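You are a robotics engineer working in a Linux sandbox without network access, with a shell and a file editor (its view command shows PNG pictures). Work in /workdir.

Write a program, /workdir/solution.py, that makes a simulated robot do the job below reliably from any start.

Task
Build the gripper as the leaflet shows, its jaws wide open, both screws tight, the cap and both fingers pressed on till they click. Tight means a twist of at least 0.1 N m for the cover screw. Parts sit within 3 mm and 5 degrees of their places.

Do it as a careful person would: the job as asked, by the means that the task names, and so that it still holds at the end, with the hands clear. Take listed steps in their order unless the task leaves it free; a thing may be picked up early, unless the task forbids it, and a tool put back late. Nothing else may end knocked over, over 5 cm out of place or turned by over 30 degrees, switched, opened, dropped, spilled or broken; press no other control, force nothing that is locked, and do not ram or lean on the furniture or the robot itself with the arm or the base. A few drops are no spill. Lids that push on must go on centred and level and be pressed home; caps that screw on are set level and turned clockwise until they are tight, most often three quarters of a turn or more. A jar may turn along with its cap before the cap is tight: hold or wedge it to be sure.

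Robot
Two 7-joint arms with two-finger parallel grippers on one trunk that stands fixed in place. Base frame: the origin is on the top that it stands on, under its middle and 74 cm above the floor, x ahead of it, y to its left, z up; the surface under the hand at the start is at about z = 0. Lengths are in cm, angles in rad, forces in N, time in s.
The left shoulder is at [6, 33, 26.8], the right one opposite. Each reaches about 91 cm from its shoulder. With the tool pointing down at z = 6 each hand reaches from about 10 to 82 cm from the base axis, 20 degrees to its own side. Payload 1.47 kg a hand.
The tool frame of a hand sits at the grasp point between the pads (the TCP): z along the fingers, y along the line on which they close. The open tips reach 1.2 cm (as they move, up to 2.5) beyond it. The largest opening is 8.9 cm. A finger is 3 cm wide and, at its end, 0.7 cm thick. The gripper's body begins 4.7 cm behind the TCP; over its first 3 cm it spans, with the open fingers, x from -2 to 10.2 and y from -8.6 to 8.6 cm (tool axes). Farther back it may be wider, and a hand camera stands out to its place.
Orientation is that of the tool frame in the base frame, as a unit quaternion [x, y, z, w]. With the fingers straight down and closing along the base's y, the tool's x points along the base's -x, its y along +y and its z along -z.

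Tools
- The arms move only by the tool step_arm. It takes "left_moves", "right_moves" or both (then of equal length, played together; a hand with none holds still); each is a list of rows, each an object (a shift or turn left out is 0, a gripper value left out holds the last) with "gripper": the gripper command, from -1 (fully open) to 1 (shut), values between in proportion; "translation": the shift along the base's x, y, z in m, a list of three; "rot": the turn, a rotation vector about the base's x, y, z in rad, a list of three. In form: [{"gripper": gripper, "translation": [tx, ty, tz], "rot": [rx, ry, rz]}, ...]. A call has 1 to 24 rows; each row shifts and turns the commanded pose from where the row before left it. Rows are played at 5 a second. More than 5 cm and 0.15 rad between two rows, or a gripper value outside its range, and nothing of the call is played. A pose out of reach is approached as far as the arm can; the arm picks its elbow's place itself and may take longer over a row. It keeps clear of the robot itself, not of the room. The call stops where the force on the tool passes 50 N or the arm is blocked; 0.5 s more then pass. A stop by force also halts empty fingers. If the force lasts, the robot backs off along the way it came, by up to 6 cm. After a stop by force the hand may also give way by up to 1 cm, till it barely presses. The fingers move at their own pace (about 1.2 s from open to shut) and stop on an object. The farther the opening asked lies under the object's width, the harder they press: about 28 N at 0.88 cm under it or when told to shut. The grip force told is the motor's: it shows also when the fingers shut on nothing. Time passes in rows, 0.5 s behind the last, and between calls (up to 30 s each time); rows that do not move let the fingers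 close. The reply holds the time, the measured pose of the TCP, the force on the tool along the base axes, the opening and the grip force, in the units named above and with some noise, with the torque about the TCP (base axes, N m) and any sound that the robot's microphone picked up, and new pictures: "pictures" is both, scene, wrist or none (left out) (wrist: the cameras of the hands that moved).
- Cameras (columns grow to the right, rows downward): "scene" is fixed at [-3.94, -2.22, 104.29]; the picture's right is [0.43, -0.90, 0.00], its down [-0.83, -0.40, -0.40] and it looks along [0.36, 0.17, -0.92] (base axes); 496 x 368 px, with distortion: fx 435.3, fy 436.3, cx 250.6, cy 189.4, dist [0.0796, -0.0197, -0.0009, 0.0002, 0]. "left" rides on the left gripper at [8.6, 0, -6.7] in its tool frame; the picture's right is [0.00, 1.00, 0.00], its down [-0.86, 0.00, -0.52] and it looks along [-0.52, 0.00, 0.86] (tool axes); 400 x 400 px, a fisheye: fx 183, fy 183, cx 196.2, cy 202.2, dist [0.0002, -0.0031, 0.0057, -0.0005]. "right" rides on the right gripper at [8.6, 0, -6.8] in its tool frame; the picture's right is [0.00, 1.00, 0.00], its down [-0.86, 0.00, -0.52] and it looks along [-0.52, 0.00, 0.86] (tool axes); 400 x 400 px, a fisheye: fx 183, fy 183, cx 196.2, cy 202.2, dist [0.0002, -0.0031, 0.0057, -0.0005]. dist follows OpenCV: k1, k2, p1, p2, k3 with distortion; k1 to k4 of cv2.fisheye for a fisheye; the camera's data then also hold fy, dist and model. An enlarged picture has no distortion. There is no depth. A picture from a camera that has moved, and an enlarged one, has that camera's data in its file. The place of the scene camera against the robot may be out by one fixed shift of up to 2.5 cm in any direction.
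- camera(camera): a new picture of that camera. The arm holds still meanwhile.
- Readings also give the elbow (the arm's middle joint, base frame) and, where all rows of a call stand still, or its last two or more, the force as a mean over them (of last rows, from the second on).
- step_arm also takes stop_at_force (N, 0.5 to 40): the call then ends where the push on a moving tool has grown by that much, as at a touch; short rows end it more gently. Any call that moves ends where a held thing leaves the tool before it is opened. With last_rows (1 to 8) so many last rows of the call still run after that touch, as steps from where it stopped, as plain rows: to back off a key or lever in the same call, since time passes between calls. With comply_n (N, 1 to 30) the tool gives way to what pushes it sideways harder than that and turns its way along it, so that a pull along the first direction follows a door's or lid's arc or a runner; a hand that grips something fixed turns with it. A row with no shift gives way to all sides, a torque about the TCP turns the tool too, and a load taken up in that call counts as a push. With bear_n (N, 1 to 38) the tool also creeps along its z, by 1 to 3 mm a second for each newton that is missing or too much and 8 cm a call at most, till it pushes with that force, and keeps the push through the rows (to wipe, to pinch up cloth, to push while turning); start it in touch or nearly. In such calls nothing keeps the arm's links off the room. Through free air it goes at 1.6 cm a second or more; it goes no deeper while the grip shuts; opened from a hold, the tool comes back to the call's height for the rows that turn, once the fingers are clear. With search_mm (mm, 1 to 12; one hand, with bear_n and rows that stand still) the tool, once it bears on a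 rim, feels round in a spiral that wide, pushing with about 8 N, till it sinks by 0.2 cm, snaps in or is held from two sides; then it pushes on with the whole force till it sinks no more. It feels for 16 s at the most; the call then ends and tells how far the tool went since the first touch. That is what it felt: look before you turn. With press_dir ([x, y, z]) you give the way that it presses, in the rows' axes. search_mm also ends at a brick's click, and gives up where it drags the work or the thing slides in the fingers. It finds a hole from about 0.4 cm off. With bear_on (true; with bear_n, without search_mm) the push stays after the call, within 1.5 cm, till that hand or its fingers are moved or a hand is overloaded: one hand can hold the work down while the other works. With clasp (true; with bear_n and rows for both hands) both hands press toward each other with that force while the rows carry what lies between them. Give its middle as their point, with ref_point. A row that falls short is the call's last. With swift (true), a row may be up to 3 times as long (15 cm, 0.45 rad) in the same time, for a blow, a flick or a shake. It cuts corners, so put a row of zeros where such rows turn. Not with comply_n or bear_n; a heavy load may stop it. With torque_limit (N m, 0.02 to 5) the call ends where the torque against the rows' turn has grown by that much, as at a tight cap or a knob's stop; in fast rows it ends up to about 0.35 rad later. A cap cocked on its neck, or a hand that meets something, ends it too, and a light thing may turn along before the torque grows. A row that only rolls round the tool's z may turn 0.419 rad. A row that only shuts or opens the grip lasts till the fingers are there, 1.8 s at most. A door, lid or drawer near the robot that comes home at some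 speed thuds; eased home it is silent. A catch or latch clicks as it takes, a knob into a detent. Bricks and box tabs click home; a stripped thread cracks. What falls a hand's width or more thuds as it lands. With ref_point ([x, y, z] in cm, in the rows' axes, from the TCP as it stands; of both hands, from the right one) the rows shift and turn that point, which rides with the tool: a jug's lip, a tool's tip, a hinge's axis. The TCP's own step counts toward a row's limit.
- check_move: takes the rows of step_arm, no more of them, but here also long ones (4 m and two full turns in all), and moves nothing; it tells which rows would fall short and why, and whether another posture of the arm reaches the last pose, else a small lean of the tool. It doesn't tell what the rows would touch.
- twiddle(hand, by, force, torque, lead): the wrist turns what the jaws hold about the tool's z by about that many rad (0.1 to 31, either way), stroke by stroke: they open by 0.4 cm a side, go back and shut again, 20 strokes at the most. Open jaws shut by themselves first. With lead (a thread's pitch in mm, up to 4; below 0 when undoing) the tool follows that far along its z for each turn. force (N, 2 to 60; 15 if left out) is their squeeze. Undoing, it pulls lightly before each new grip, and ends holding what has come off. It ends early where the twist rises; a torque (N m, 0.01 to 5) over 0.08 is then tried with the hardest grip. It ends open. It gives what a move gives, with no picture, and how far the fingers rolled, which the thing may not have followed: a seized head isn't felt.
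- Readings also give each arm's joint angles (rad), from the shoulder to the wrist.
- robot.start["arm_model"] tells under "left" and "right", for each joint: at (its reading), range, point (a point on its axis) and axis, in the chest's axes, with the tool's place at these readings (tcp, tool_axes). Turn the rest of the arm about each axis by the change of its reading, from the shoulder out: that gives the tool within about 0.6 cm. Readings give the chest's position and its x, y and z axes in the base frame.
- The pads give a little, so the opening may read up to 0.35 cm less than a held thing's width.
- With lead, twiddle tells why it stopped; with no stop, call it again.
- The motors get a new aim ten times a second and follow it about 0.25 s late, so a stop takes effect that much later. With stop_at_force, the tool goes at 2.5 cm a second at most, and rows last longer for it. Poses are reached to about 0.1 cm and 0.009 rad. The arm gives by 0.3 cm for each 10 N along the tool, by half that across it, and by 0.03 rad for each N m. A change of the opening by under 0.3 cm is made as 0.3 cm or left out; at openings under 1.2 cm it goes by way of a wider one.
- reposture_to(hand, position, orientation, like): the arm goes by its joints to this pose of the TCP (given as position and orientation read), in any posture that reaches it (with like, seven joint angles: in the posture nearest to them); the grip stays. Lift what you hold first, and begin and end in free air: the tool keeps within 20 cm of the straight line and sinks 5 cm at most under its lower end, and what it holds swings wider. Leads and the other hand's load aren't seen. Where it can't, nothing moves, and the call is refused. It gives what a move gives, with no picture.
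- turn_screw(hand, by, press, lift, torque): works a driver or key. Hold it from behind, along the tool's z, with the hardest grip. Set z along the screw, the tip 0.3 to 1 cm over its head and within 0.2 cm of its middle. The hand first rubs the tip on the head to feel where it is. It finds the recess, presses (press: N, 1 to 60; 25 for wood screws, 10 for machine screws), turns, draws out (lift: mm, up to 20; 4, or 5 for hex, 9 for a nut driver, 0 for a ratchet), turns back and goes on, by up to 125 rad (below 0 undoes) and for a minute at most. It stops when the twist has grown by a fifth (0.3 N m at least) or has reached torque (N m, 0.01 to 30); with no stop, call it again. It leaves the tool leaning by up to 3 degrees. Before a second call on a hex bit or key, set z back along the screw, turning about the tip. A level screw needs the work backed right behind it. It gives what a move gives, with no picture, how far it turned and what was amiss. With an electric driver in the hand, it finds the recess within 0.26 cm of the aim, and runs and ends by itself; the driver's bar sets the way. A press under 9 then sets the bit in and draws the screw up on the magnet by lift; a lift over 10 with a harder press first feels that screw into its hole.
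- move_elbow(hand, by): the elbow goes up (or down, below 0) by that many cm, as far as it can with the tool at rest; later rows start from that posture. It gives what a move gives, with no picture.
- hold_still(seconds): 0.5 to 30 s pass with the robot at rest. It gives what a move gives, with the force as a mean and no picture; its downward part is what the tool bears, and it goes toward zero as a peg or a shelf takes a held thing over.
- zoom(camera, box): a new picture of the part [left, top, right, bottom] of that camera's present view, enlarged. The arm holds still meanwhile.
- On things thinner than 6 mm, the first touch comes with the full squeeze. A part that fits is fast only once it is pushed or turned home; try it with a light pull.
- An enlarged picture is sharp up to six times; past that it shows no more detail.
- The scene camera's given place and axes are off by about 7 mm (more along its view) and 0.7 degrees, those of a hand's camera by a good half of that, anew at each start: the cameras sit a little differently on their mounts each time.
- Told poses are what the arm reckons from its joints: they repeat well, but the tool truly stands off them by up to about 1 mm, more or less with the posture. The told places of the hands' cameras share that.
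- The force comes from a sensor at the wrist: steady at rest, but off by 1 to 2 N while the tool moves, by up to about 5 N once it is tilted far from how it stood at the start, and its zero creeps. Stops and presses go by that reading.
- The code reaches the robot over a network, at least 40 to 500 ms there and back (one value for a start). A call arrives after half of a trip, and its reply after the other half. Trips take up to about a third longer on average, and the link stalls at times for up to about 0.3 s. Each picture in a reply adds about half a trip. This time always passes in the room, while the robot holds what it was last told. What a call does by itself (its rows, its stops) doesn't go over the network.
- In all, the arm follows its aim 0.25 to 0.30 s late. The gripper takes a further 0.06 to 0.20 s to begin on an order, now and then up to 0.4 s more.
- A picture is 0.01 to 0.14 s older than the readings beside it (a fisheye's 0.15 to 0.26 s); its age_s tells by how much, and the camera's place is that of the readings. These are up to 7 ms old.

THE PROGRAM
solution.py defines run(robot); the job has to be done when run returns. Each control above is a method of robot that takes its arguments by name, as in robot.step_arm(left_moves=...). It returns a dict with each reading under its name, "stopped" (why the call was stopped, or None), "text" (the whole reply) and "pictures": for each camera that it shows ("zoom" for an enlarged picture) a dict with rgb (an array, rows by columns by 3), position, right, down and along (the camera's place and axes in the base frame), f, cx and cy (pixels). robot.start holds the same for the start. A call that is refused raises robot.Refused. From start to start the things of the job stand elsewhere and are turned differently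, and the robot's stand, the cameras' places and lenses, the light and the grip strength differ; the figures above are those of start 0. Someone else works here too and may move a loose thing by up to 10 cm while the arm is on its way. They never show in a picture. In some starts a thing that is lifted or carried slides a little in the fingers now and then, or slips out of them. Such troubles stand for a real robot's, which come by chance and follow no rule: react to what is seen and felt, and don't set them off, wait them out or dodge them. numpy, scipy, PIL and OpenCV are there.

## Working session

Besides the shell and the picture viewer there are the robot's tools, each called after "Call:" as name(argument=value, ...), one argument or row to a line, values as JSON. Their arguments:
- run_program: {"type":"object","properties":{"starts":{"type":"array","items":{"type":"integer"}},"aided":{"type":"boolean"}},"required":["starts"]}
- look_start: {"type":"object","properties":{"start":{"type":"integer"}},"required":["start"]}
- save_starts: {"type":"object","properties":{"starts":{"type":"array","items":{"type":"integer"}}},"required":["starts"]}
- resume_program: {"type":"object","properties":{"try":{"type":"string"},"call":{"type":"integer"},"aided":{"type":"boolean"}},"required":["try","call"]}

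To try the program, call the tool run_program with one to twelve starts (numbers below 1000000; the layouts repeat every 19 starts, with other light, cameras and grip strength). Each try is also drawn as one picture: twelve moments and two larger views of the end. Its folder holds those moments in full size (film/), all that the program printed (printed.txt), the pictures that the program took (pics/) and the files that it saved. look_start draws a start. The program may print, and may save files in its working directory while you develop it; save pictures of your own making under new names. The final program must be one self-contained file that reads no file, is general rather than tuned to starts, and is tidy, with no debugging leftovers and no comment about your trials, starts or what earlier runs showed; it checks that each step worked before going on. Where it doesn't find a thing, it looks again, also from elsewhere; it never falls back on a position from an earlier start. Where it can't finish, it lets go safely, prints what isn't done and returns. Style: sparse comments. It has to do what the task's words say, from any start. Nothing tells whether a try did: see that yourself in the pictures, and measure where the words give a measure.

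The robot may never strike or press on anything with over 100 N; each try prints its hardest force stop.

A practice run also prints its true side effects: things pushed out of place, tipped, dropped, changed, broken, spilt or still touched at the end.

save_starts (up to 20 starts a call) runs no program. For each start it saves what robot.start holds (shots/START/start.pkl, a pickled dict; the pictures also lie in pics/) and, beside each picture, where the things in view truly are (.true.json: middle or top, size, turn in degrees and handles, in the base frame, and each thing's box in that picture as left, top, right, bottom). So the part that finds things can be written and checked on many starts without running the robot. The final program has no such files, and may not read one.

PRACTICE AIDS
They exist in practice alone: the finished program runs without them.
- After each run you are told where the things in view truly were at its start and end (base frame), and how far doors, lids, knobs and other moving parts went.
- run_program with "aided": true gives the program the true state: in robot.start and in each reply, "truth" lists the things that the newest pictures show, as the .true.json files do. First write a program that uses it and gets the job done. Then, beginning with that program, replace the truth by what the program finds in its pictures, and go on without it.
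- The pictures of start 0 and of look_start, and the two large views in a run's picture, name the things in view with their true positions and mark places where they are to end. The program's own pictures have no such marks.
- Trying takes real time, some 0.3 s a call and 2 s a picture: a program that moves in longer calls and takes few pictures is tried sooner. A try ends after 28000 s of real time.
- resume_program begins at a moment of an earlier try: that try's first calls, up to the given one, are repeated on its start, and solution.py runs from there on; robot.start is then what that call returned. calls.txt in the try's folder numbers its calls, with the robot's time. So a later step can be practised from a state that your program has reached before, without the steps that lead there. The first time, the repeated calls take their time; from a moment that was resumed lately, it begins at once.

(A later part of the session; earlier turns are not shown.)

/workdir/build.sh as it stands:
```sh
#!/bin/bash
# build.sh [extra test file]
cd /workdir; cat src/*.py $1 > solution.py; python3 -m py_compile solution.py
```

```bash
cd /workdir; cat src/h_handle.py
```

```text
# ---------------------------------------------------------------- taking and putting down

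HELD = (0.3, 0.1, 0.3, 0.03, 0.15, 0.03)       # how far a thing may stray in the jaws, along the tool's axes
SEEN = (0.15, 0.15, 0.04, 0.005, 0.005, 0.03)  # how far a thing just measured may seem to have moved
PADS = shift(z=1.5)


class Hold:
    """A thing in a hand; 'T' is its pose in the tool frame."""

    def __init__(self, thing, T, width):
        self.thing, self.T, self.width = thing, T, width

    def model(self, tool, leeway=HELD, slip=np.eye(4)):
        """The thing as a model that turns about the pads."""
        return Model([(self.thing.kind.held, inv(PADS) @ self.T)], tool @ PADS @ slip, leeway, tool)


class Hands:
    def __init__(self, rig, scene):
        self.rig, self.scene, self.planner, self.holds = rig, scene, Planner(rig, scene), {}

    def where(self, hand):
        return self.rig.tool(hand) @ self.holds[hand].T

    def tool_for(self, hand, T):
        return T @ inv(self.holds[hand].T)

    def gripping(self, hand):
        """Whether the hand still holds its thing; one that is gone is noted as lost."""
        hold = self.holds[hand]
        if self.rig.gap(hand) > hold.width / 2:
            return True
        self.scene.lost.append((hold.thing.kind, carry(self.where(hand), hold.thing.kind.shape.middle)))
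        self.forget(hand)
        self.rig.jaws(hand, WIDEST)
        return False

    def check(self, hand):
        if hand in self.holds and not self.gripping(hand):
            raise Failed("a thing left the jaws")

    def forget(self, hand):
        self.rig.load[hand] = NO_LOAD
        return self.holds.pop(hand).thing

    def move(self, hand, goal, step=4.0, **options):
        """A straight move that must not be cut short, unless by a touch that was asked for."""
        stopped = self.rig.line(hand, goal, step, **options)
        self.check(hand)
        if stopped and not ("stop_at_force" in options and stopped != "fell short"):
            raise Failed(stopped)
        return stopped

    def go(self, hand, poses, blocks):
        arrived = self.rig.reach(hand, poses, blocks)
        self.check(hand)
        if not arrived:
            raise Failed("no clear way")

    def close_on(self, hand, thing, T, width):
        rig, shape = self.rig, thing.kind.shape
        rig.jaws(hand, 0)
        rig.rest(hand)
        trace("closed", hand, thing.kind.name, "gap", rig.gap(hand), "width", width, rig.force(hand))
        if not width - 0.42 < rig.gap(hand) < width + 0.25:
            rig.jaws(hand, max(opening(width), rig.gap(hand) + 0.8))
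            return False
        self.holds[hand] = Hold(thing, inv(rig.tool(hand)) @ T, width)
        points = shape.points[::max(1, len(shape.points) // 50)]
        rig.load[hand] = np.c_[carry(self.holds[hand].T, points), np.full(len(points), 0.1)]
        return True

    def pick(self, thing, plan):
        rig, scene, hand, shape = self.rig, self.scene, plan.hand, thing.kind.shape
        thing.T, thing.seen_by = plan.poses[0], None
        tool = thing.T @ plan.grasp
        way = way_out(tool)
        trace("pick", hand, thing.kind.name, "cost", plan.cost, "grasp", show(plan.grasp), "tool", show(tool))
        scene.park(other(hand))
        rig.jaws(hand, opening(plan.width))
        self.go(hand, [backed(tool, way, 6), tool], scene.blocks())
        model = Model(shape, thing.T, SEEN)
        views = fit([rig.snap(hand, thing.middle, min(shape.radius + 1.5, 9))], [model], 0.3, scene.screens([thing]), 0.01)
        trace("last look", show6(gap_between(thing.T, model.T)), model.share, model.length)
        sketch(views, [model], "last")
        if model.share < 0.5 and model.length > 2:
            raise Failed(f"the {thing.kind.name} has moved")
        tool = model.T @ plan.grasp
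        self.move(hand, backed(tool, way, 2.2), 1.0)
        self.move(hand, tool, 0.2, stop_at_force=5)
        trace("down", show6(gap_between(tool, rig.tool(hand))), rig.force(hand))
        if norm((rig.tool(hand) - tool)[:3, 3]) > 0.3 or not self.close_on(hand, thing, model.T, plan.width):
            self.move(hand, backed(tool, way, 6), 1.0)
            raise Failed(f"no grip on the {thing.kind.name}")
        scene.things.remove(thing)
        self.move(hand, backed(tool, Z, 0.6), 0.3)
        self.move(hand, backed(tool, Z, 6), 1.5)

    def let_go(self, hand, rise=5.0):
        """Opens the jaws and draws them up; the thing is loose again."""
        width, T = self.holds[hand].width, self.where(hand)
        thing = self.forget(hand)
        thing.T, tool = T, self.rig.aim[hand]
        self.scene.things.append(thing)
        self.rig.jaws(hand, opening(width))
        self.move(hand, backed(tool, way_out(tool), 1.0), 0.35)
        self.move(hand, backed(tool, way_out(tool), rise), 1.5)
        return thing

    def find_held(self, hand, views, leeway):
        """The model of the held thing, which may have slid, that fits the pictures best."""
        hold, tool, before, found = self.holds[hand], self.rig.tool(hand), self.where(hand), []
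        shape = hold.thing.kind.held
        pitches = sorted(np.linspace(-0.2, 0.2, 3 + 4 * (shape.radius > 8)), key=abs)
        for x, z, pitch in itertools.product((0, -0.5, 0.5), (0, 0.5, -0.5, 1.0), pitches):
            model = hold.model(tool, leeway, shift(x, 0, z) @ turn(Y, pitch))
            fit(views, [model], 0.35 + leeway[1] / 2, self.scene.screens(), 0.01)
            slid = norm(carry(model.first, shape.middle) - carry(before, shape.middle))
            found.append((model.gain - 0.08 * slid * model.length, model))
            if model.share > 0.66 + 0.08 * slid:
                break
        best = max(found, key=lambda f: f[0])[1]
        trace("held", len(views), show6(gap_between(hold.T, inv(tool) @ best.first)), best.share, best.length, len(found))
        sketch(views, [best], "held")
        return best

    def measure_held(self, hand):
        """Corrects the pose of the held part from the hand's own camera, which cannot tell the screwdriver's pitch."""
        hold = self.holds[hand]
        shape = hold.thing.kind.shape
        if hold.thing.kind is not DRIVER:
            model = self.find_held(hand, [self.rig.snap(hand, carry(self.where(hand), shape.middle), min(shape.radius + 1.2, 9))], HELD)
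            hold.T = inv(self.rig.tool(hand)) @ model.first if model.share > 0.5 else hold.T

    def put(self, hand, goal):
        """Sets the held thing down at the goal."""
        tool = self.tool_for(hand, goal)
        self.go(hand, [backed(tool, Z, 6), tool], self.scene.blocks())
        self.measure_held(hand)
        tool = self.tool_for(hand, goal)
        self.move(hand, backed(tool, Z, 1.5), 1.0)
        self.move(hand, tool, 0.12, stop_at_force=5)
        return self.let_go(hand)

    def hand_over(self, giver, plan, roll):
        """Passes the held thing to the other hand, which takes it as planned. Tells whether the arms could meet."""
        rig, scene, taker, thing = self.rig, self.scene, plan.hand, self.holds[giver].thing
        taken = roll @ plan.grasp
        T = self.planner.meeting(giver, inv(self.holds[giver].T), taken, opening(plan.width))
        if T is None:
            return False
        tool = self.tool_for(giver, T)
        scene.park(taker)
        self.go(giver, [tool, tool @ shift(z=-7)], scene.blocks())
        self.measure_held(giver)
        rig.jaws(taker, WIDEST)
        shape, held, giving = thing.kind.held, self.where(giver), hand_blocks(rig.tool(giver), rig.gap(giver))
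        middle, half = carry(held, shape.middle) - 3 * (thing.kind is DRIVER) * held[:3, 2], min(shape.radius + 2.5, 11)
        edgewise = [middle + side * axis for side in SIDES for axis in rig.tool(giver)[:3, (0, 2)].T]
        views = scene.look(taker, middle, half, [(16 + half, 1.0, 0.6, 1.4, 0.2)], avoid=giving, apart=edgewise)
        if views:
            model = self.find_held(giver, views, (0.5, 0.15, 0.5, 0.02, 0.15, 0.02))
            held = model.first if model.share > 0.5 else held
        tool = held @ taken
        self.go(taker, [tool @ shift(z=-8), tool], scene.blocks() + giving)
        if thing.kind is not DRIVER:
            self.move(taker, tool @ shift(z=-5), 1.0)
            views.append(rig.snap(taker, middle, half))
            model = Model(shape, held, (0.3, 0.3, 0.3, 0.05, 0.05, 0.05))
            for slack in (0.5, 0.15):
                fit(views, [model], slack, wobble=0.05)
            trace("handover", show6(gap_between(held, model.T)), model.share, model.length)
            sketch(views, [model], "handover")
            held = model.T if model.share > 0.5 else held
        self.check(giver)
        tool = held @ taken
        rig.jaws(taker, opening(plan.width))
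        self.move(taker, tool @ shift(z=-4), 1.0)
        self.move(taker, tool, 0.2, stop_at_force=4)
        if norm((rig.tool(taker) - tool)[:3, 3]) > 0.3 or not self.close_on(taker, thing, held @ roll, plan.width):
            self.move(taker, tool @ shift(z=-8), 1.0)
            raise Failed(f"the other hand got no grip on the {thing.kind.name}")
        rig.jaws(giver, opening(self.holds[giver].width) + 0.5)
        self.forget(giver)
        self.move(giver, rig.aim[giver] @ shift(z=-7), 1.0)
        self.check(taker)
        scene.park(giver)
        return True

    def take(self, thing, goals, among=True):
        """Gets the thing into a hand that can bring it to one of the goals; gives that hand and that goal."""
        planner, scene = self.planner, self.scene
        for _ in range(2):
            start = planner.end(thing, thing.kind.twins(thing.T))
            plan, passed = planner.direct(thing, start, goals, among), None
            if plan is None:
                goal = planner.end(thing, goals, among)
                plan, passed = planner.relay(thing, start, goal) or (planner.staging(thing, start, goal), "down")
            if plan is None:
                raise Failed(f"no way to take the {thing.kind.name}")
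            if plan.hand == thing.seen_by:
                break
            if not scene.inspect(plan.hand, thing):
                scene.lose(thing)
                raise Failed(f"the {thing.kind.name} has moved")
        planner.tried.append(plan)
        self.pick(thing, plan)
        if passed == "down":
            self.put(plan.hand, plan.poses[1])
            raise Failed(f"the {thing.kind.name} had to be laid down first")
        if passed:
            if not self.hand_over(plan.hand, *passed):
                raise Failed("the hands cannot meet")
            plan = passed[0]
        return plan.hand, plan.poses[-1]

    def empty(self):
        """Lays down whatever the hands still hold."""
        for hand in list(self.holds):
            self.rig.rest(hand, 8)
            if self.gripping(hand):
                self.lay_down(hand)

    def lay_down(self, hand):
        """Lays the held thing in the open, or a tool in its place; through the other hand if need be."""
        scene, planner, hold = self.scene, self.planner, self.holds[hand]
        kind = hold.thing.kind
        scene.park(other(hand))
        if kind is DRIVER:
            goals = kind.twins(scene.driver_rest)
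        else:
            spot = shift(*scene.free_spot(kind.shape.radius))
            goals = [spot @ turn(Z, k * PI / 4) @ T for down in kind.downs for T in kind.twins(kind.lying(down)) for k in range(8)]
        if self.put_any(hand, goals, (0.08, 0.3, 0.7)):
            return
        end = planner.end(hold.thing, goals[::1 + len(goals) // 50])
        passed = planner.receive(other(hand), hold.thing, *planner.beside(hold.thing, inv(hold.T), hold.width, end), end)
        if passed and self.hand_over(hand, *passed):
            hand = other(hand)
        if not self.put_any(hand, goals, (0.08, 0.3, 0.7, 1.5, 3)):
            raise Failed(f"no place to lay the {kind.name} down")

    def put_any(self, hand, goals, rises):
        """Sets the held thing down at one of the goals, from as low as the hand has room for. Tells whether it could."""
        blocks, balls = self.scene.blocks(), hand_balls(opening(self.holds[hand].width))
        for rise in rises:
            tools = shift(z=rise) @ np.array(goals) @ inv(self.holds[hand].T)
            ease = np.where(clearance(placed(tools, balls), blocks) > 0.05, tools[:, 2, 2] + self.rig.arms[hand].stretch(tools), np.inf)
            for i in np.argsort(ease)[:12]:
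                if np.isfinite(ease[i]) and self.rig.postures(hand, [backed(tools[i], Z, 6), tools[i]], blocks):
                    return self.put(hand, shift(z=rise) @ goals[i])
        return None
```

```bash
cd /workdir; cat src/i_job.py
```

```text
# ---------------------------------------------------------------- the job

# A step: the part, what it goes on, its places there, how high above them it starts to go in, and the push for that.
Step = collections.namedtuple("Step", "kind host seats entry force")
HALF_TURNS = (np.eye(4), turn(Z, PI))
STEPS = [
    Step(SLIDE, BODY, [R @ shift(-POST, 0, FLOOR) for R in HALF_TURNS], 1.1, 4),
    Step(PINION, BODY, [shift(z=FLOOR)], 3.9, 4),
    Step(COVER, BODY, [shift(z=RIM)], 2.3, 6),
    Step(SCREW, BODY, [R @ shift(HOLE, 0, 6.18) for R in HALF_TURNS], 0.62, 3),
    Step(BUSH, BODY, [shift(z=6.08)], 1.45, 6),
    Step(CAP, BODY, [shift(z=7.77)], 1.03, 15),
    Step(FINGER, SLIDE, [shift(z=1.98)], 1.42, 8),
    Step(PAD, FINGER, [shift(1.03, 0, 2.41)], 2.15, 5),
]
CLICKING = (CAP, FINGER)
SCREW_HOME, PITCH_RADIUS = 5.61, 1.25
STROKE, TIGHT = 1.5 * PI, 0.17   # a turn of the screwdriver, and the twist in N m at which it ends


class Gauge:
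    """The cameras' watch over a held thing and the built part that it goes on."""

    def __init__(self, hands, hand, host):
        self.rig, self.scene, self.hands, self.hand, self.host = hands.rig, hands.scene, hands, hand, host
        self.drifts = {hand: np.zeros(3)}

    def bring_observer(self, point, leans, apart_from, avoid):
        if self.scene.take_view(other(self.hand), point, 0.45, 23, leans, apart_from, avoid=avoid):
            self.drifts[other(self.hand)] = np.zeros(3)

    def fit(self, point, half, models, slack):
        """Fits the models and the assembly in new pictures."""
        views = [self.rig.snap(h, point, half) for h in self.drifts]
        for view, drift in zip(views, self.drifts.values()):
            view.drift = drift
        views = self.scene.register(views, models, slack, (0.01, 0.25)[:len(views)])
        self.drifts = {h: view.drift for h, view in zip(self.drifts, views)}
        return views

    def compare(self, point, half, slack):
        """Corrects the poses of the held thing and of its host."""
        hold, tool, screens = self.hands.holds[self.hand], self.rig.tool(self.hand), self.scene.screens()
        held = hold.model(tool)
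        views = self.fit(point, half, [held], slack)
        self.hands.check(self.hand)
        if len(views) > 1 and (held.least < 0.62 or slack > 0.35):
            hold.T = inv(tool) @ held.first
            ray = unit(hold.T[:3, 3] - self.rig.eye(self.hand)[:3, 3])
            pivot = 0.9 * (hold.thing.kind is DRIVER) / hold.T[2, 3]
            tries = [hold.model(tool, HELD, turn(Y, d * ray[0] * pivot) @ shift(*d * ray * (1 - pivot * hold.T[2, 3], 1, 1)))
                     for d in (0, -0.35, 0.35, -0.7, 0.7, -1.1, 1.1)]
            for model in tries:
                fit(views, [model], 0.2, screens, 0.001)
            trace("  along", np.array([m.gain for m in tries]))
            held = max(tries, key=lambda m: m.gain + 0.02 * m.length * (m is tries[0]))
        trace("compare", show6(gap_between(hold.T, inv(tool) @ held.first)), held.share, held.least, held.length)
        if held.share < 0.45:
            raise Failed(f"the {hold.thing.kind.name} has shifted in the jaws")
        hold.T = inv(tool) @ held.first
        if self.host.kind in (SLIDE, FINGER):
            self.scene.measure_jaw(views, self.host, slack, held.placed())
        return views


class Job:
    def __init__(self, robot):
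        self.rig = Rig(robot)
        self.scene = Scene(self.rig)
        self.hands, self.checked = Hands(self.rig, self.scene), False

    def open_seats(self, step):
        """The places of this step that are still empty, as (host, seat)."""
        built = self.scene.built()
        taken = [t.middle for t in built if t.kind is step.kind]
        return [(host, seat) for host in built if host.kind is step.host for seat in step.seats
                if all(norm(carry(host.T @ seat, step.kind.shape.middle) - p) > 2 for p in taken)]

    def loose(self, kind):
        """The built parts of this kind that are still to be pressed or screwed home."""
        return [t for t in self.scene.built() if t.kind is kind and kind in (SCREW, *CLICKING) and not t.fast]

    def shortfalls(self):
        """How far each slide stands in from wide open."""
        return [POST - abs(t.seat[0, 3]) for t in self.scene.built() if t.kind is SLIDE]

    # ---- putting parts in

    def build_in(self, step):
        kind, thing, seats = step.kind, self.scene.seek(step.kind), self.open_seats(step)
        mesh = turn(Z, np.mean(self.shortfalls()) / PITCH_RADIUS if kind is PINION else 0)
        hand, goal = self.hands.take(thing, [T for host, seat in seats for T in kind.twins(host.T @ seat @ mesh)])
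        host = min(seats, key=lambda s: norm(carry(s[0].T @ s[1], kind.shape.middle) - carry(goal, kind.shape.middle)))[0]
        gauge, seat = Gauge(self.hands, hand, host), inv(host.T) @ goal
        self.insert(gauge, step, seat)
        clicked = "snap" in self.rig.heard
        self.verify(gauge, self.hands.let_go(hand), seat)
        thing.fast = clicked
        self.scene.park(other(hand))

    def insert(self, gauge, step, seat):
        rig, hands, hand, host, kind = self.rig, self.hands, gauge.hand, gauge.host, step.kind

        def tool_at(height, twist=0.0):
            goal = host.T @ shift(z=height) @ seat @ turn(Z, twist)
            return hands.tool_for(hand, goal if kind.period else kind.twin(goal, hands.where(hand)))

        def mouth():
            return carry(host.T, np.r_[seat[:2, 3], step.seats[0][2, 3] + step.entry])

        def left():
            return (rig.tool(hand) - tool_at(0))[2, 3]

        near, enough = max(3.0, kind.shape.radius + 1.5), min(0.4, step.entry - 0.35)
        first = hands.tool_for(hand, host.T @ seat)
        hands.go(hand, [backed(first, Z, step.entry + 4), first], self.scene.blocks())
        hands.measure_held(hand)
        views = gauge.compare((mouth() + self.scene.one(BODY).T[:3, 3] + 6 * Z) / 2, 9, 0.5)
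        hands.move(hand, tool_at(step.entry + 1.5), 0.8)
        gauge.bring_observer(mouth() + 0.7 * Z, (1.1, 0.95, 0.8), [views[0].camera[:3, 3]],
                             hand_blocks(tool_at(0), rig.gap(hand) + 1) + hand_blocks(tool_at(6), rig.gap(hand)))
        gauge.compare(mouth(), max(near, 6.5), 0.5)
        for twist in (0, 0.09, -0.09, 0.2) if kind is PINION else (0, 0, 0):
            hands.move(hand, tool_at(step.entry + 0.35, twist), 0.2)
            gauge.compare(mouth(), near, 0.3)
            hands.move(hand, tool_at(step.entry + 0.12, twist), 0.1)
            rig.heard = ""
            hands.move(hand, tool_at(-0.6 * (kind is CAP), twist), 0.1, stop_at_force=step.force)
            trace("  descent", "left", left(), show6(gap_between(rig.tool(hand), tool_at(0))), rig.force(hand))
            if enough < left() and (kind is not PINION or left() > 1.3):
                rig.feel_in(hand, max(8, step.force))
                hands.check(hand)
                trace("  felt", "left", left(), show6(gap_between(rig.tool(hand), tool_at(0))), rig.force(hand))
            if left() < enough or "snap" in rig.heard:
                return
            sketch([rig.snap(h, mouth(), near) for h in HANDS], [Model(kind.shape, hands.where(hand), FREE), self.scene.assembly()], "stuck")
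            hands.move(hand, backed(rig.aim[hand], Z, step.entry + 0.8 - left()), 0.3)
            rig.rest(hand)
        raise Failed(f"the {kind.name} does not go in")

    def verify(self, gauge, thing, seat):
        """Notes the part as built in, if it is seen to sit in its place."""
        scene, kind = self.scene, thing.kind
        part = Model(kind.shape, gauge.host.T @ seat, (0.3, 0.3, 0.3, 0.1, 0.1, 0.1))
        gauge.fit(thing.middle, max(4.5, kind.shape.radius + 1.5), [part], 0.4)
        wanted, thing.T = gauge.host.seat @ seat, part.T
        found = kind.twin(inv(scene.one(BODY).T) @ part.T, wanted)
        off = gap_between(wanted @ pose(kind.shape.middle), found @ pose(kind.shape.middle))
        trace("verify", kind.name, show6(off), part.share, part.least, "body", show(scene.one(BODY).T))
        if part.share < 0.5 or norm(off[:2]) > 0.25 or abs(off[2]) > 0.3 or norm(off[3:5 if kind is PINION else 6]) > 0.08:
            raise Failed(f"the {kind.name} does not sit in its place")
        thing.seat = swung(found @ pose(kind.shape.middle), Z, wanted[:3, 2]) @ pose(-kind.shape.middle)
        scene.move_body(scene.one(BODY).T)

    def measure_height(self, views, thing, guesses, screens=()):
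        """Corrects how high a built part sits, and gives that height."""
        body = self.scene.one(BODY).T
        tries = [Model(thing.kind.shape, body @ shift(z=z - thing.seat[2, 3]) @ thing.seat, (0.02, 0.02, 0.2, 0.01, 0.01, 0.01)) for z in guesses]
        for model in tries:
            fit(views, [model], 0.1, self.scene.screens([thing]) + list(screens), 0.001)
        thing.T = max(tries, key=lambda m: m.share).T
        thing.seat = inv(body) @ thing.T
        trace("height", show(thing.seat), np.array([m.share for m in tries]))
        return thing.seat[2, 3]

    # ---- pressing

    def stand_over(self, point, yaws, drop):
        """Brings a hand, shut, 4 cm above the point, with room to sink by 'drop'; gives that hand and its pose there."""
        rig, scene = self.rig, self.scene
        ranked = []
        for hand, yaw in itertools.product(HANDS, yaws):
            tool = shift(*point + (4 + tip_reach(0)) * Z) @ tool_down(yaw)
            ranked += [(cost, hand, tool) for cost, _ in rig.postures(hand, [tool, backed(tool, Z, -drop)], scene.blocks(), 0, alone=True)[:1]]
        if not ranked:
            raise Failed("no hand reaches the gripper")
        _, hand, tool = min(ranked, key=lambda r: r[0])
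        scene.park(other(hand))
        rig.jaws(hand, 0)
        self.hands.go(hand, [tool, backed(tool, Z, -drop)], scene.blocks())
        return hand, tool

    def press_home(self, thing):
        """Presses on a part with the shut jaws until it clicks."""
        rig, scene, hands, step = self.rig, self.scene, self.hands, next(s for s in STEPS if s.kind is thing.kind)
        home = step.seats[0][2, 3] + FLOOR * (step.host is SLIDE)
        top = np.array([0.1 * (thing.kind is FINGER), 0, thing.kind.shape.high[2]])
        hand, tool = self.stand_over(carry(thing.T, top), heading(thing.T[:3, 0]) + np.arange(4) * PI / 2, 5)
        Gauge(hands, hand, thing).fit(thing.middle, 8, [], 0.5)
        tool[:3, 3], rig.heard = carry(thing.T, top) + tip_reach(0) * Z, ""
        hands.move(hand, backed(tool, Z, 0.6), 0.8)
        for force in (28, 38):
            if "snap" not in rig.heard:
                hands.move(hand, backed(tool, Z, -1.8), 0.1, stop_at_force=force)
                trace("  press", force, (rig.tool(hand) - tool)[:3, 3], rig.force(hand), rig.heard)
        hands.move(hand, backed(tool, Z, 5), 1.0)
        if "snap" not in rig.heard:
            rig.jaws(hand, WIDEST)
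            views = scene.look(hand, thing.middle, 5, [(18, 1.0, 0.8, 0.6)] * 2, scene.built())
            if not views or self.measure_height(scene.register(views), thing, home + np.arange(4) * 0.1) > home + 0.06:
                raise Failed(f"the {thing.kind.name} does not click home")
        thing.fast, thing.seat[2, 3] = True, home

    def spread_jaws(self):
        """Pushes the finger of the slide that stands in farther out to its stop."""
        scene, hands = self.scene, self.hands
        pad = min((t for t in scene.built() if t.kind is PAD), key=lambda t: abs(t.seat[0, 3]))
        out = unit((pad.middle - scene.one(BODY).middle) * (1, 1, 0))
        hand, tool = self.stand_over(pad.middle + 1.55 * Z - 1.9 * out, heading(out) + PI / 2 * np.array(SIDES), 6)
        tool = backed(tool, Z, -5.5)
        hands.move(hand, tool, 0.4, stop_at_force=4)
        hands.move(hand, backed(tool, out, 1.0 + max(self.shortfalls())), 0.08, stop_at_force=5)
        hands.move(hand, tool, 0.3)
        hands.move(hand, backed(tool, Z, 7), 1.0)
        self.measure_jaws()

    def measure_jaws(self):
        scene, body = self.scene, self.scene.one(BODY)
        hand = scene.nearer_hand(body.middle)
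        scene.park(other(hand))
        self.rig.jaws(hand, WIDEST)
        stands = [(24, 0.3, 0.6), (22, 0.8, 0.5), (22, 0.8, 0.5)]
        views = scene.register(scene.look(hand, body.T[:3, 3] + 8 * Z, 8.5, stands, scene.built()))
        for slide in [t for t in scene.built() if t.kind is SLIDE]:
            if not any(scene.measure_jaw(views, slide, slack) for slack in (0.5, 1.2)):
                raise Failed("a jaw is not seen")
        sketch(views, [scene.assembly()], "final")
        trace("jaws", self.shortfalls())

    # ---- the screws

    def tighten(self):
        hands, driver, poses = self.hands, self.scene.seek(DRIVER), self.hands.planner.grasps(DRIVER).poses
        behind = (poses[:, 2, 2] < -0.999) & (np.abs(poses[:, 0, 3]) < 0.1) & (poses[:, 2, 3] > 18)
        hand, _ = hands.take(driver, DRIVER.twins(self.loose(SCREW)[0].T @ shift(z=2.2))[::3], behind)
        for screw in self.loose(SCREW):
            self.drive(Gauge(hands, hand, screw))
        hands.lay_down(hand)

    def drive(self, gauge):
        rig, scene, hands, hand, screw = self.rig, self.scene, self.hands, gauge.hand, gauge.host
        hold = hands.holds[hand]

        def head():
            return carry(screw.T, SCREW.shape.high * Z)

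        def tool_at(height, yaw):
            return pose(head() + height * Z, swung(tool_down(yaw) @ hold.T, Z, Z)[:3, :3]) @ inv(hold.T)

        def roll(start, end):
            for yaw in np.linspace(start, end, 3)[1:]:
                hands.move(hand, tool_at(1.0, yaw), 1.5)

        yaw = min(np.arange(24) * PI / 12,
                  key=lambda a: min([c + abs(q[6]) for c, q in rig.postures(hand, [tool_at(1, a)], scene.blocks())] + [99]))
        hands.go(hand, [tool_at(5, yaw), tool_at(0, yaw)], scene.blocks())
        first = yaw + rig.arms[hand].roll_sense * rig.joints(hand)[6] + STROKE / 2
        last = first - STROKE
        for at in np.linspace(yaw, last, 3)[1:]:
            hands.move(hand, tool_at(5, at), 1.5)
        gauge.compare(head() + 3 * Z, 10, 0.7)
        hands.move(hand, tool_at(3, last), 0.8)
        gauge.bring_observer(head() + 0.2 * Z, (1.2, 1.05, 0.9), [head() + side * rig.tool(hand)[:3, 1] + 0.5 * Z for side in SIDES],
                             blocks_of([rod(12, 22, 60), rod(8, 18, 22)], shift(*head())))
        gauge.compare(head() + 4 * Z, 10, 0.6)
        hands.move(hand, tool_at(1.0, last), 0.5)
        stalled = False
        for _ in range(12):
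            views = gauge.compare(head() + 2 * Z, 5, 0.5)
            height = self.measure_height(views, screw, SCREW_HOME + np.arange(4) * 0.14, [(DRIVER.shape, hands.where(hand))])
            if stalled and height < SCREW_HOME + 0.18:
                screw.fast = True
                hands.move(hand, backed(rig.aim[hand], Z, 3), 1.0)
                return scene.park(other(hand))
            if angle_between(hold.T[:3, 2], -Z) > 0.2:
                raise Failed("the screwdriver sits askew in the jaws")
            # The camera's error turns with the hand: two sights of the screw give its true axis.
            seen = complex(*head()[:2])
            roll(last, first)
            gauge.compare(head() + 2 * Z, 5, 0.4)
            axis = (complex(*head()[:2]) - np.exp(1j * STROKE) * seen) / (1 - np.exp(1j * STROKE))
            hands.move(hand, tool_at(0.2, first), 0.15)
            hands.move(hand, tool_at(-1.2, first), 0.08, stop_at_force=2)
            trace("driver in tool", show(hold.T), "depth", (head() - hands.where(hand)[:3, 3]), "axis", np.array([axis.real, axis.imag]) - head()[:2], "q7", rig.joints(hand)[6])
            point = np.array([axis.real, axis.imag, head()[2]])
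            stalled = (any(rig.twist(hand, point, STROKE / 3, 8, 0.07) for _ in range(3))
                       and any(rig.twist(hand, point, 0.2, 12, TIGHT) for _ in range(2)))
            hands.move(hand, backed(rig.aim[hand], Z, 1.2), 0.4)
            rig.rest(hand)
            roll(last + wrap(heading(-rig.tool(hand)[:3, 0]) - last - STROKE / 2) + STROKE / 2, last)
        raise Failed("a screw does not get tight")

    # ---- the whole

    def next_task(self):
        """What is to be done next, as its description and its doing; or None."""
        for step in STEPS:
            loose = self.loose(step.kind)
            if loose and step.kind in CLICKING:
                return f"pressing a {step.kind.name} home", lambda: self.press_home(loose[0])
            if self.open_seats(step):
                return f"putting a {step.kind.name} in", lambda: self.build_in(step)
            if loose:
                return "tightening the screws", self.tighten
        if not self.checked:
            return "checking the jaws", self.check_jaws
        return None

    def check_jaws(self):
        self.measure_jaws()
        if max(self.shortfalls()) > 0.13:
            self.spread_jaws()
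        if max(self.shortfalls()) > 0.2:
            raise Failed("the jaws are not wide open")
        self.checked = True

    def work(self):
        failures = collections.Counter()
        while task := self.next_task():
            try:
                self.hands.empty()
                if self.scene.body_astray:
                    self.scene.find_body_again()
                checkpoint(self, task[0].split()[2 if " a " in task[0] else 0])
                task[1]()
                self.hands.planner.tried.clear()
            except Failed as why:
                trace("RETRY", why)
                failures[task[0]] += 1
                if failures[task[0]] > 9:
                    raise

    def undone(self):
        if self.scene.driver_rest is None:
            return ["everything"]
        missing = {step.kind.name: step.kind.count - sum(t.kind is step.kind for t in self.scene.built()) for step in STEPS}
        return ([f"{count} x {name} not built in" for name, count in missing.items() if count]
                + [f"a {t.kind.name} not made fast" for step in STEPS for t in self.loose(step.kind)]
                + ["jaws not seen to be wide open"] * (not self.checked))

    def withdraw(self):
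        """Lets go of what is held and takes both hands away."""
        for action in (self.hands.empty, self.hands.empty, lambda: self.scene.park("left"), lambda: self.scene.park("right")):
            try:
                action()
            except Failed as why:
                print("While withdrawing:", why)


def run(robot):
    job = Job(robot)
    try:
        job.scene.survey()
        job.work()
    except Failed as why:
        print("Stopped:", why)
    job.withdraw()
    print("Not done: " + "; ".join(job.undone()) if job.undone() else "The gripper is built.")
```

```bash
cd /workdir; ./build.sh; cp -r src src_bak4; df -h . | tail -1; nproc; free -g | head -2
```

```text
/dev/vda        252G  2.4G   79G   3% /
2
               total        used        free      shared  buff/cache   available
Mem:               3           0           3           0           0           3
```

Call:
run_program(
  starts=[3,5,7,9,11,13],
)

```text
start 3: the program ran to its end; ended at 1350 s after 863 calls; force stops 1, the hardest at 52 N; side effects: none; picture: runs/026_start3/film.png
truly, at the start (base frame, cm): gripper body middle [28.8, 5.0, 4.4], turned -90.0 degrees; toothed slide middle [21.4, 37.4, 2.6], turned -82.0 degrees; red finger pad middle [39.5, 15.5, 1.6], turned -43.0 degrees; toothed slide middle [39.3, 48.7, 2.4], turned -51.0 degrees; red finger pad middle [36.4, -5.2, 1.6], turned -35.0 degrees; brass pinion middle [40.1, 0.9, 1.3], turned -111.0 degrees; blue slotted cover middle [30.3, -18.5, 1.3], turned -90.0 degrees; flanged bush middle [16.3, -21.5, 0.8], turned -8.0 degrees; gripper finger middle [31.9, 24.9, 1.9], turned 162.0 degrees; gripper finger middle [14.1, 26.5, 1.0], turned -164.0 degrees; yellow shaft cap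 middle [26.5, -5.4, 0.7], turned -101.0 degrees; cover screw middle [36.0, -13.0, 1.3], turned 45.0 degrees; cover screw middle [19.0, -37.2, 0.4], turned -117.0 degrees; jaw board middle [29.1, 32.9, 0.5], turned -82.0 degrees; cross screwdriver middle [39.3, -21.5, 2.4], turned -90.0 degrees; cover board middle [31.8, -21.5, 0.9], turned -90.0 degrees
truly, at the end (base frame, cm): gripper body middle [28.8, 5.0, 4.4], turned -90.0 degrees; toothed slide middle [28.8, 3.2, 6.7], turned 90.0 degrees; red finger pad middle [39.5, 15.5, 1.6], turned -43.0 degrees; toothed slide middle [28.8, 6.9, 6.7], turned -90.0 degrees; red finger pad middle [36.4, -5.2, 1.6], turned -35.0 degrees; brass pinion middle [28.8, 5.0, 6.3], turned 53.0 degrees; blue slotted cover middle [28.8, 5.0, 6.5], turned 90.0 degrees; flanged bush middle [16.3, -21.5, 0.8], turned -8.0 degrees; gripper finger middle [31.9, 24.9, 1.9], turned 162.0 degrees; gripper finger middle [14.1, 26.5, 1.0], turned -164.0 degrees; yellow shaft cap middle [26.5, -5.4, 0.7], turned -101.0 degrees; cover screw middle [36.0, -13.1, 1.3], turned 2.0 degrees; cover screw middle [19.0, -37.2, 0.4], turned -117.0 degrees; cover board middle [31.8, -21.5, 0.9], turned -90.0 degrees; cross screwdriver middle [39.3, -21.5, 2.4], turned -90.0 degrees
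Stopped: no clear way
Not done: 2 x screw not built in; 1 x bush not built in; 1 x cap not built in; 2 x finger not built in; 2 x pad not built in; jaws not seen to be wide open

start 5: the program ran to its end; ended at 390 s after 246 calls; force stops 0; side effects: none; picture: runs/026_start5/film.png
truly, at the start (base frame, cm): gripper body middle [30.4, 1.3, 4.4], turned -74.0 degrees; toothed slide middle [29.8, 32.0, 2.6], turned -90.0 degrees; red finger pad middle [32.2, 15.1, 2.5], turned 131.0 degrees; toothed slide middle [41.5, 15.6, 2.6], turned -155.0 degrees; red finger pad middle [46.0, 46.1, 1.6], turned -133.0 degrees; brass pinion middle [48.5, -8.2, 1.3], turned 40.0 degrees; blue slotted cover middle [35.3, -23.5, 1.3], turned -90.0 degrees; flanged bush middle [39.4, -37.0, 1.7], turned -141.0 degrees; gripper finger middle [41.0, 37.9, 1.9], turned -13.0 degrees; gripper finger middle [19.6, 29.6, 1.0], turned 175.0 degrees; yellow shaft cap middle [40.2, -1.1, 0.7], turned -117.0 degrees; cover screw middle [19.2, -4.6, 0.4], turned -158.0 degrees; cover screw middle [17.0, -40.7, 0.4], turned -170.0 degrees; cross screwdriver middle [44.3, -26.5, 2.4], turned -90.0 degrees; jaw board middle [36.8, 26.5, 0.5], turned -90.0 degrees; cover board middle [36.8, -26.5, 0.9], turned -90.0 degrees
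truly, at the end (base frame, cm): gripper body middle [30.4, 1.3, 4.4], turned -74.0 degrees; toothed slide middle [29.9, 3.0, 6.7], turned -74.0 degrees; red finger pad middle [32.2, 15.1, 2.5], turned 131.0 degrees; toothed slide middle [30.9, -0.5, 6.7], turned 106.0 degrees; red finger pad middle [46.0, 46.1, 1.6], turned -133.0 degrees; brass pinion middle [30.4, 1.2, 6.3], turned 70.0 degrees; blue slotted cover middle [30.4, 1.3, 6.5], turned -74.0 degrees; flanged bush middle [39.4, -37.0, 1.7], turned -141.0 degrees; gripper finger middle [41.0, 37.9, 1.9], turned -13.0 degrees; gripper finger middle [19.6, 29.6, 1.0], turned 175.0 degrees; yellow shaft cap middle [40.2, -1.1, 0.7], turned -117.0 degrees; cover screw middle [19.2, -4.6, 0.4], turned -158.0 degrees; cover screw middle [17.0, -40.7, 0.4], turned -170.0 degrees
Stopped: no way to take the screw
Not done: 2 x screw not built in; 1 x bush not built in; 1 x cap not built in; 2 x finger not built in; 2 x pad not built in; jaws not seen to be wide open

start 7: the program ran to its end; ended at 360 s after 225 calls; force stops 0; side effects: none; picture: runs/026_start7/film.png
truly, at the start (base frame, cm): gripper body middle [35.2, 6.5, 4.4], turned -77.0 degrees; toothed slide middle [27.3, 43.4, 2.6], turned -90.0 degrees; red finger pad middle [36.2, 32.2, 2.5], turned -171.0 degrees; toothed slide middle [34.7, 52.1, 2.3], turned 101.0 degrees; red finger pad middle [49.1, 13.2, 1.6], turned -116.0 degrees; brass pinion middle [21.6, -0.3, 1.3], turned -108.0 degrees; blue slotted cover middle [33.4, -13.2, 1.3], turned -89.0 degrees; flanged bush middle [24.8, 18.5, 0.8], turned -21.0 degrees; gripper finger middle [47.5, 19.9, 1.0], turned -62.0 degrees; gripper finger middle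 [23.7, 9.7, 1.0], turned 33.0 degrees; yellow shaft cap middle [56.1, -25.1, 0.7], turned -60.0 degrees; cover screw middle [26.0, -5.4, 1.3], turned 95.0 degrees; cover screw middle [18.3, -8.0, 0.4], turned 78.0 degrees; gripper leaflet middle [63.1, 8.3, 13.3], turned -90.0 degrees; cross screwdriver middle [42.5, -16.1, 2.4], turned -89.0 degrees; jaw board middle [34.3, 38.0, 0.5], turned -90.0 degrees
truly, at the end (base frame, cm): gripper body middle [35.2, 6.5, 4.4], turned -77.0 degrees; toothed slide middle [34.8, 8.2, 6.7], turned -77.0 degrees; red finger pad middle [36.2, 32.2, 2.5], turned -171.0 degrees; toothed slide middle [35.6, 4.7, 6.7], turned 104.0 degrees; red finger pad middle [49.1, 13.2, 1.6], turned -116.0 degrees; brass pinion middle [35.2, 6.5, 6.3], turned -76.0 degrees; blue slotted cover middle [33.4, -13.2, 1.3], turned -89.0 degrees; flanged bush middle [24.8, 18.5, 0.8], turned -21.0 degrees; gripper finger middle [47.5, 19.9, 1.0], turned -62.0 degrees; gripper finger middle [23.7, 9.7, 1.0], turned 33.0 degrees; yellow shaft cap middle [56.1, -25.1, 0.7], turned -60.0 degrees; cover screw middle [26.0, -5.4, 1.3], turned 95.0 degrees; cover screw middle [18.3, -8.0, 0.4], turned 78.0 degrees
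Stopped: no way to take the cover
Not done: 1 x cover not built in; 2 x screw not built in; 1 x bush not built in; 1 x cap not built in; 2 x finger not built in; 2 x pad not built in; jaws not seen to be wide open

start 9: the program ran to its end; ended at 602 s after 386 calls; force stops 0; side effects: gp screw1 is still touched; picture: runs/026_start9/film.png
truly, at the start (base frame, cm): gripper body middle [34.0, 0.3, 4.4], turned -97.0 degrees; toothed slide middle [28.0, 29.2, 2.6], turned -88.0 degrees; red finger pad middle [33.7, 31.2, 2.5], turned 162.0 degrees; toothed slide middle [22.4, 8.1, 1.7], turned 54.0 degrees; red finger pad middle [31.9, -10.1, 1.6], turned -140.0 degrees; brass pinion middle [26.8, -44.6, 1.3], turned -144.0 degrees; blue slotted cover middle [35.3, -23.5, 1.3], turned -90.0 degrees; flanged bush middle [13.2, -14.2, 0.8], turned -165.0 degrees; gripper finger middle [44.9, 7.5, 1.0], turned -92.0 degrees; gripper finger middle [20.4, 33.0, 1.0], turned -95.0 degrees; yellow shaft cap middle [47.6, -7.1, 0.7], turned -61.0 degrees; cover screw middle [26.2, -1.2, 0.4], turned 6.0 degrees; cover screw middle [23.2, -10.5, 0.4], turned -137.0 degrees; jaw board middle [35.1, 24.0, 0.5], turned -88.0 degrees; gripper leaflet middle [61.5, 0.4, 13.3], turned -90.0 degrees; cross screwdriver middle [44.3, -26.5, 2.4], turned -90.0 degrees
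truly, at the end (base frame, cm): gripper body middle [34.0, 0.2, 4.4], turned -97.0 degrees; toothed slide middle [34.2, 2.1, 6.7], turned -97.0 degrees; red finger pad middle [33.7, 31.2, 2.5], turned 162.0 degrees; toothed slide middle [33.8, -1.6, 6.7], turned 83.0 degrees; red finger pad middle [31.9, -10.1, 1.6], turned -140.0 degrees; brass pinion middle [34.0, 0.3, 6.3], turned -99.0 degrees; blue slotted cover middle [34.0, 0.2, 6.5], turned 83.0 degrees; flanged bush middle [13.2, -14.2, 0.8], turned -165.0 degrees; gripper finger middle [44.9, 7.5, 1.0], turned -92.0 degrees; gripper finger middle [20.4, 33.0, 1.0], turned -95.0 degrees; yellow shaft cap middle [47.6, -7.1, 0.7], turned -61.0 degrees; cover screw middle [33.3, -5.7, 6.9], turned -78.0 degrees; cover screw middle [33.3, -64.7, 42.6], turned 47.0 degrees
Stopped: no clear way
While withdrawing: no clear way
While withdrawing: no clear way
Not done: 1 x screw not built in; 1 x bush not built in; 1 x cap not built in; 2 x finger not built in; 2 x pad not built in; a screw not made fast; jaws not seen to be wide open

start 11: the program crashed; ended at 500 s after 277 calls; force stops 0; side effects: none; picture: runs/026_start11/film.png
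truly, at the start (base frame, cm): gripper body middle [31.8, 8.9, 4.4], turned -116.0 degrees; toothed slide middle [29.2, 38.4, 2.6], turned -93.0 degrees; red finger pad middle [49.5, 8.3, 1.6], turned -84.0 degrees; toothed slide middle [28.8, 47.3, 2.0], turned 17.0 degrees; red finger pad middle [29.1, 23.4, 2.5], turned 78.0 degrees; brass pinion middle [21.5, -37.2, 1.3], turned 140.0 degrees; blue slotted cover middle [35.3, -18.5, 1.3], turned -90.0 degrees; flanged bush middle [17.2, -1.6, 0.8], turned -167.0 degrees; gripper finger middle [42.6, 43.7, 1.9], turned 10.0 degrees; gripper finger middle [34.5, -5.4, 1.0], turned 71.0 degrees; yellow shaft cap middle [39.7, -32.7, 1.6], turned 15.0 degrees; cover screw middle [28.0, -6.8, 0.4], turned -65.0 degrees; cover screw middle [35.1, -40.5, 0.4], turned -33.0 degrees; gripper leaflet middle [63.1, 6.9, 13.3], turned -90.0 degrees; cross screwdriver middle [44.3, -21.5, 2.4], turned -90.0 degrees; cover board middle [36.8, -21.5, 0.9], turned -90.0 degrees
truly, at the end (base frame, cm): gripper body middle [31.8, 8.9, 4.4], turned -115.0 degrees; toothed slide middle [32.6, 10.6, 6.7], turned -116.0 degrees; red finger pad middle [49.5, 8.3, 1.6], turned -84.0 degrees; toothed slide middle [31.0, 7.4, 6.7], turned 64.0 degrees; red finger pad middle [29.1, 23.4, 2.5], turned 78.0 degrees; blue slotted cover middle [31.9, 9.4, 8.0], turned 63.0 degrees; flanged bush middle [17.2, -1.6, 0.8], turned -167.0 degrees; gripper finger middle [42.6, 43.7, 1.9], turned 10.0 degrees; gripper finger middle [34.5, -5.4, 1.0], turned 71.0 degrees; yellow shaft cap middle [39.7, -32.7, 1.6], turned 15.0 degrees; cover screw middle [28.0, -6.8, 0.4], turned -65.0 degrees; cover screw middle [35.1, -40.5, 0.4], turned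 -33.0 degrees
Traceback (most recent call last):
  File "solution.py", line 2176, in run
    job.work()
    ~~~~~~~~^^
  File "solution.py", line 2147, in work
    task[1]()
    ~~~~~~~^^
  File "solution.py", line 2124, in <lambda>
    return f"putting a {step.kind.name} in", lambda: self.build_in(step)
                                                     ~~~~~~~~~~~~~^^^^^^
  File "solution.py", line 1912, in build_in
    kind, thing, seats = step.kind, self.scene.seek(step.kind), self.open_seats(step)
                                    ~~~~~~~~~~~~~~~^^^^^^^^^^^
  File "solution.py", line 1359, in seek
    for thing in self.leads(kind):
                 ~~~~~~~~~~^^^^^^
  File "solution.py", line 1351, in leads
    self.add_missing(self.scan(x, ys)[1], kind, (35, 0), (30, 65))
    ~~~~~~~~~~~~~~~~^^^^^^^^^^^^^^^^^^^^^^^^^^^^^^^^^^^^^^^^^^^^^^
  File "solution.py", line 1333, in add_missing
    self.find_big(views, kind, grid(point, half, 0.5, (0, BOARD_TOP)), 0.5, np.arange(0, kind.period or 2 * PI, 0.07))
    ~~~~~~~~~~~~~^^^^^^^^^^^^^^^^^^^^^^^^^^^^^^^^^^^^^^^^^^^^^^^^^^^^^^^^^^^^^^^^^^^^^^^^^^^^^^^^^^^^^^^^^^^^^^^^^^^^^
  File "solution.py", line 1166, in find_big
    likely |= view.open_to(points, margin=0) & (view.sample(mask, view.project(points)[None])[0] > 0.3)
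                                                ~~~~~~~~~~~^^^^^^^^^^^^^^^^^^^^^^^^^^^^^^^^^^
  File "solution.py", line 432, in sample
    found = cv2.remap(image, flat, None, cv2.INTER_LINEAR, borderMode=cv2.BORDER_REPLICATE)
cv2.error: OpenCV(4.12.0) /io/opencv/modules/imgproc/src/imgwarp.cpp:1713: error: (-215:Assertion failed) dst.cols < SHRT_MAX && dst.rows < SHRT_MAX && src.cols < SHRT_MAX && src.rows < SHRT_MAX in function 'remap'

start 13: the program ran to its end; ended at 1648 s after 836 calls; force stops 1, the hardest at 50 N; side effects: none; picture: runs/026_start13/film.png
truly, at the start (base frame, cm): gripper body middle [37.6, 16.7, 4.4], turned -96.0 degrees; toothed slide middle [29.8, 47.0, 2.6], turned -90.0 degrees; red finger pad middle [42.7, 40.5, 2.5], turned -40.0 degrees; toothed slide middle [50.4, 49.9, 2.5], turned 130.0 degrees; red finger pad middle [57.5, 49.6, 1.6], turned 4.0 degrees; brass pinion middle [26.8, 12.8, 1.3], turned 113.0 degrees; blue slotted cover middle [33.9, -8.9, 1.3], turned -92.0 degrees; flanged bush middle [22.6, -17.1, 1.7], turned 42.0 degrees; gripper finger middle [20.1, 34.1, 1.0], turned 168.0 degrees; gripper finger middle [50.0, 29.8, 1.9], turned -34.0 degrees; yellow shaft cap middle [24.5, -11.6, 1.6], turned 69.0 degrees; cover screw middle [39.7, -6.5, 1.3], turned -4.0 degrees; cover screw middle [23.5, -0.8, 1.3], turned -128.0 degrees; jaw board middle [36.8, 41.5, 0.5], turned -90.0 degrees; gripper leaflet middle [62.3, 15.0, 13.3], turned -90.0 degrees; cross screwdriver middle [42.8, -12.2, 2.4], turned -92.0 degrees
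truly, at the end (base frame, cm): gripper body middle [37.6, 17.1, 4.4], turned -95.0 degrees; toothed slide middle [37.5, 15.3, 6.7], turned 86.0 degrees; red finger pad middle [42.7, 40.5, 2.5], turned -40.0 degrees; toothed slide middle [37.7, 19.0, 6.7], turned -95.0 degrees; red finger pad middle [57.5, 49.6, 1.6], turned 4.0 degrees; brass pinion middle [37.6, 17.2, 6.3], turned 120.0 degrees; blue slotted cover middle [37.6, 17.1, 6.5], turned 85.0 degrees; flanged bush middle [37.6, 17.2, 6.9], turned -162.0 degrees; gripper finger middle [37.9, 21.5, 9.3], turned -94.0 degrees; gripper finger middle [50.0, 29.8, 1.9], turned -34.0 degrees; yellow shaft cap middle [37.6, 17.1, 8.5], turned -113.0 degrees; cover screw middle [38.0, 23.1, 6.5], turned 91.0 degrees; cover screw middle [37.1, 11.2, 6.5], turned -70.0 degrees
Stopped: fell short
Not done: 1 x finger not built in; 2 x pad not built in; a finger not made fast; jaws not seen to be wide open
```

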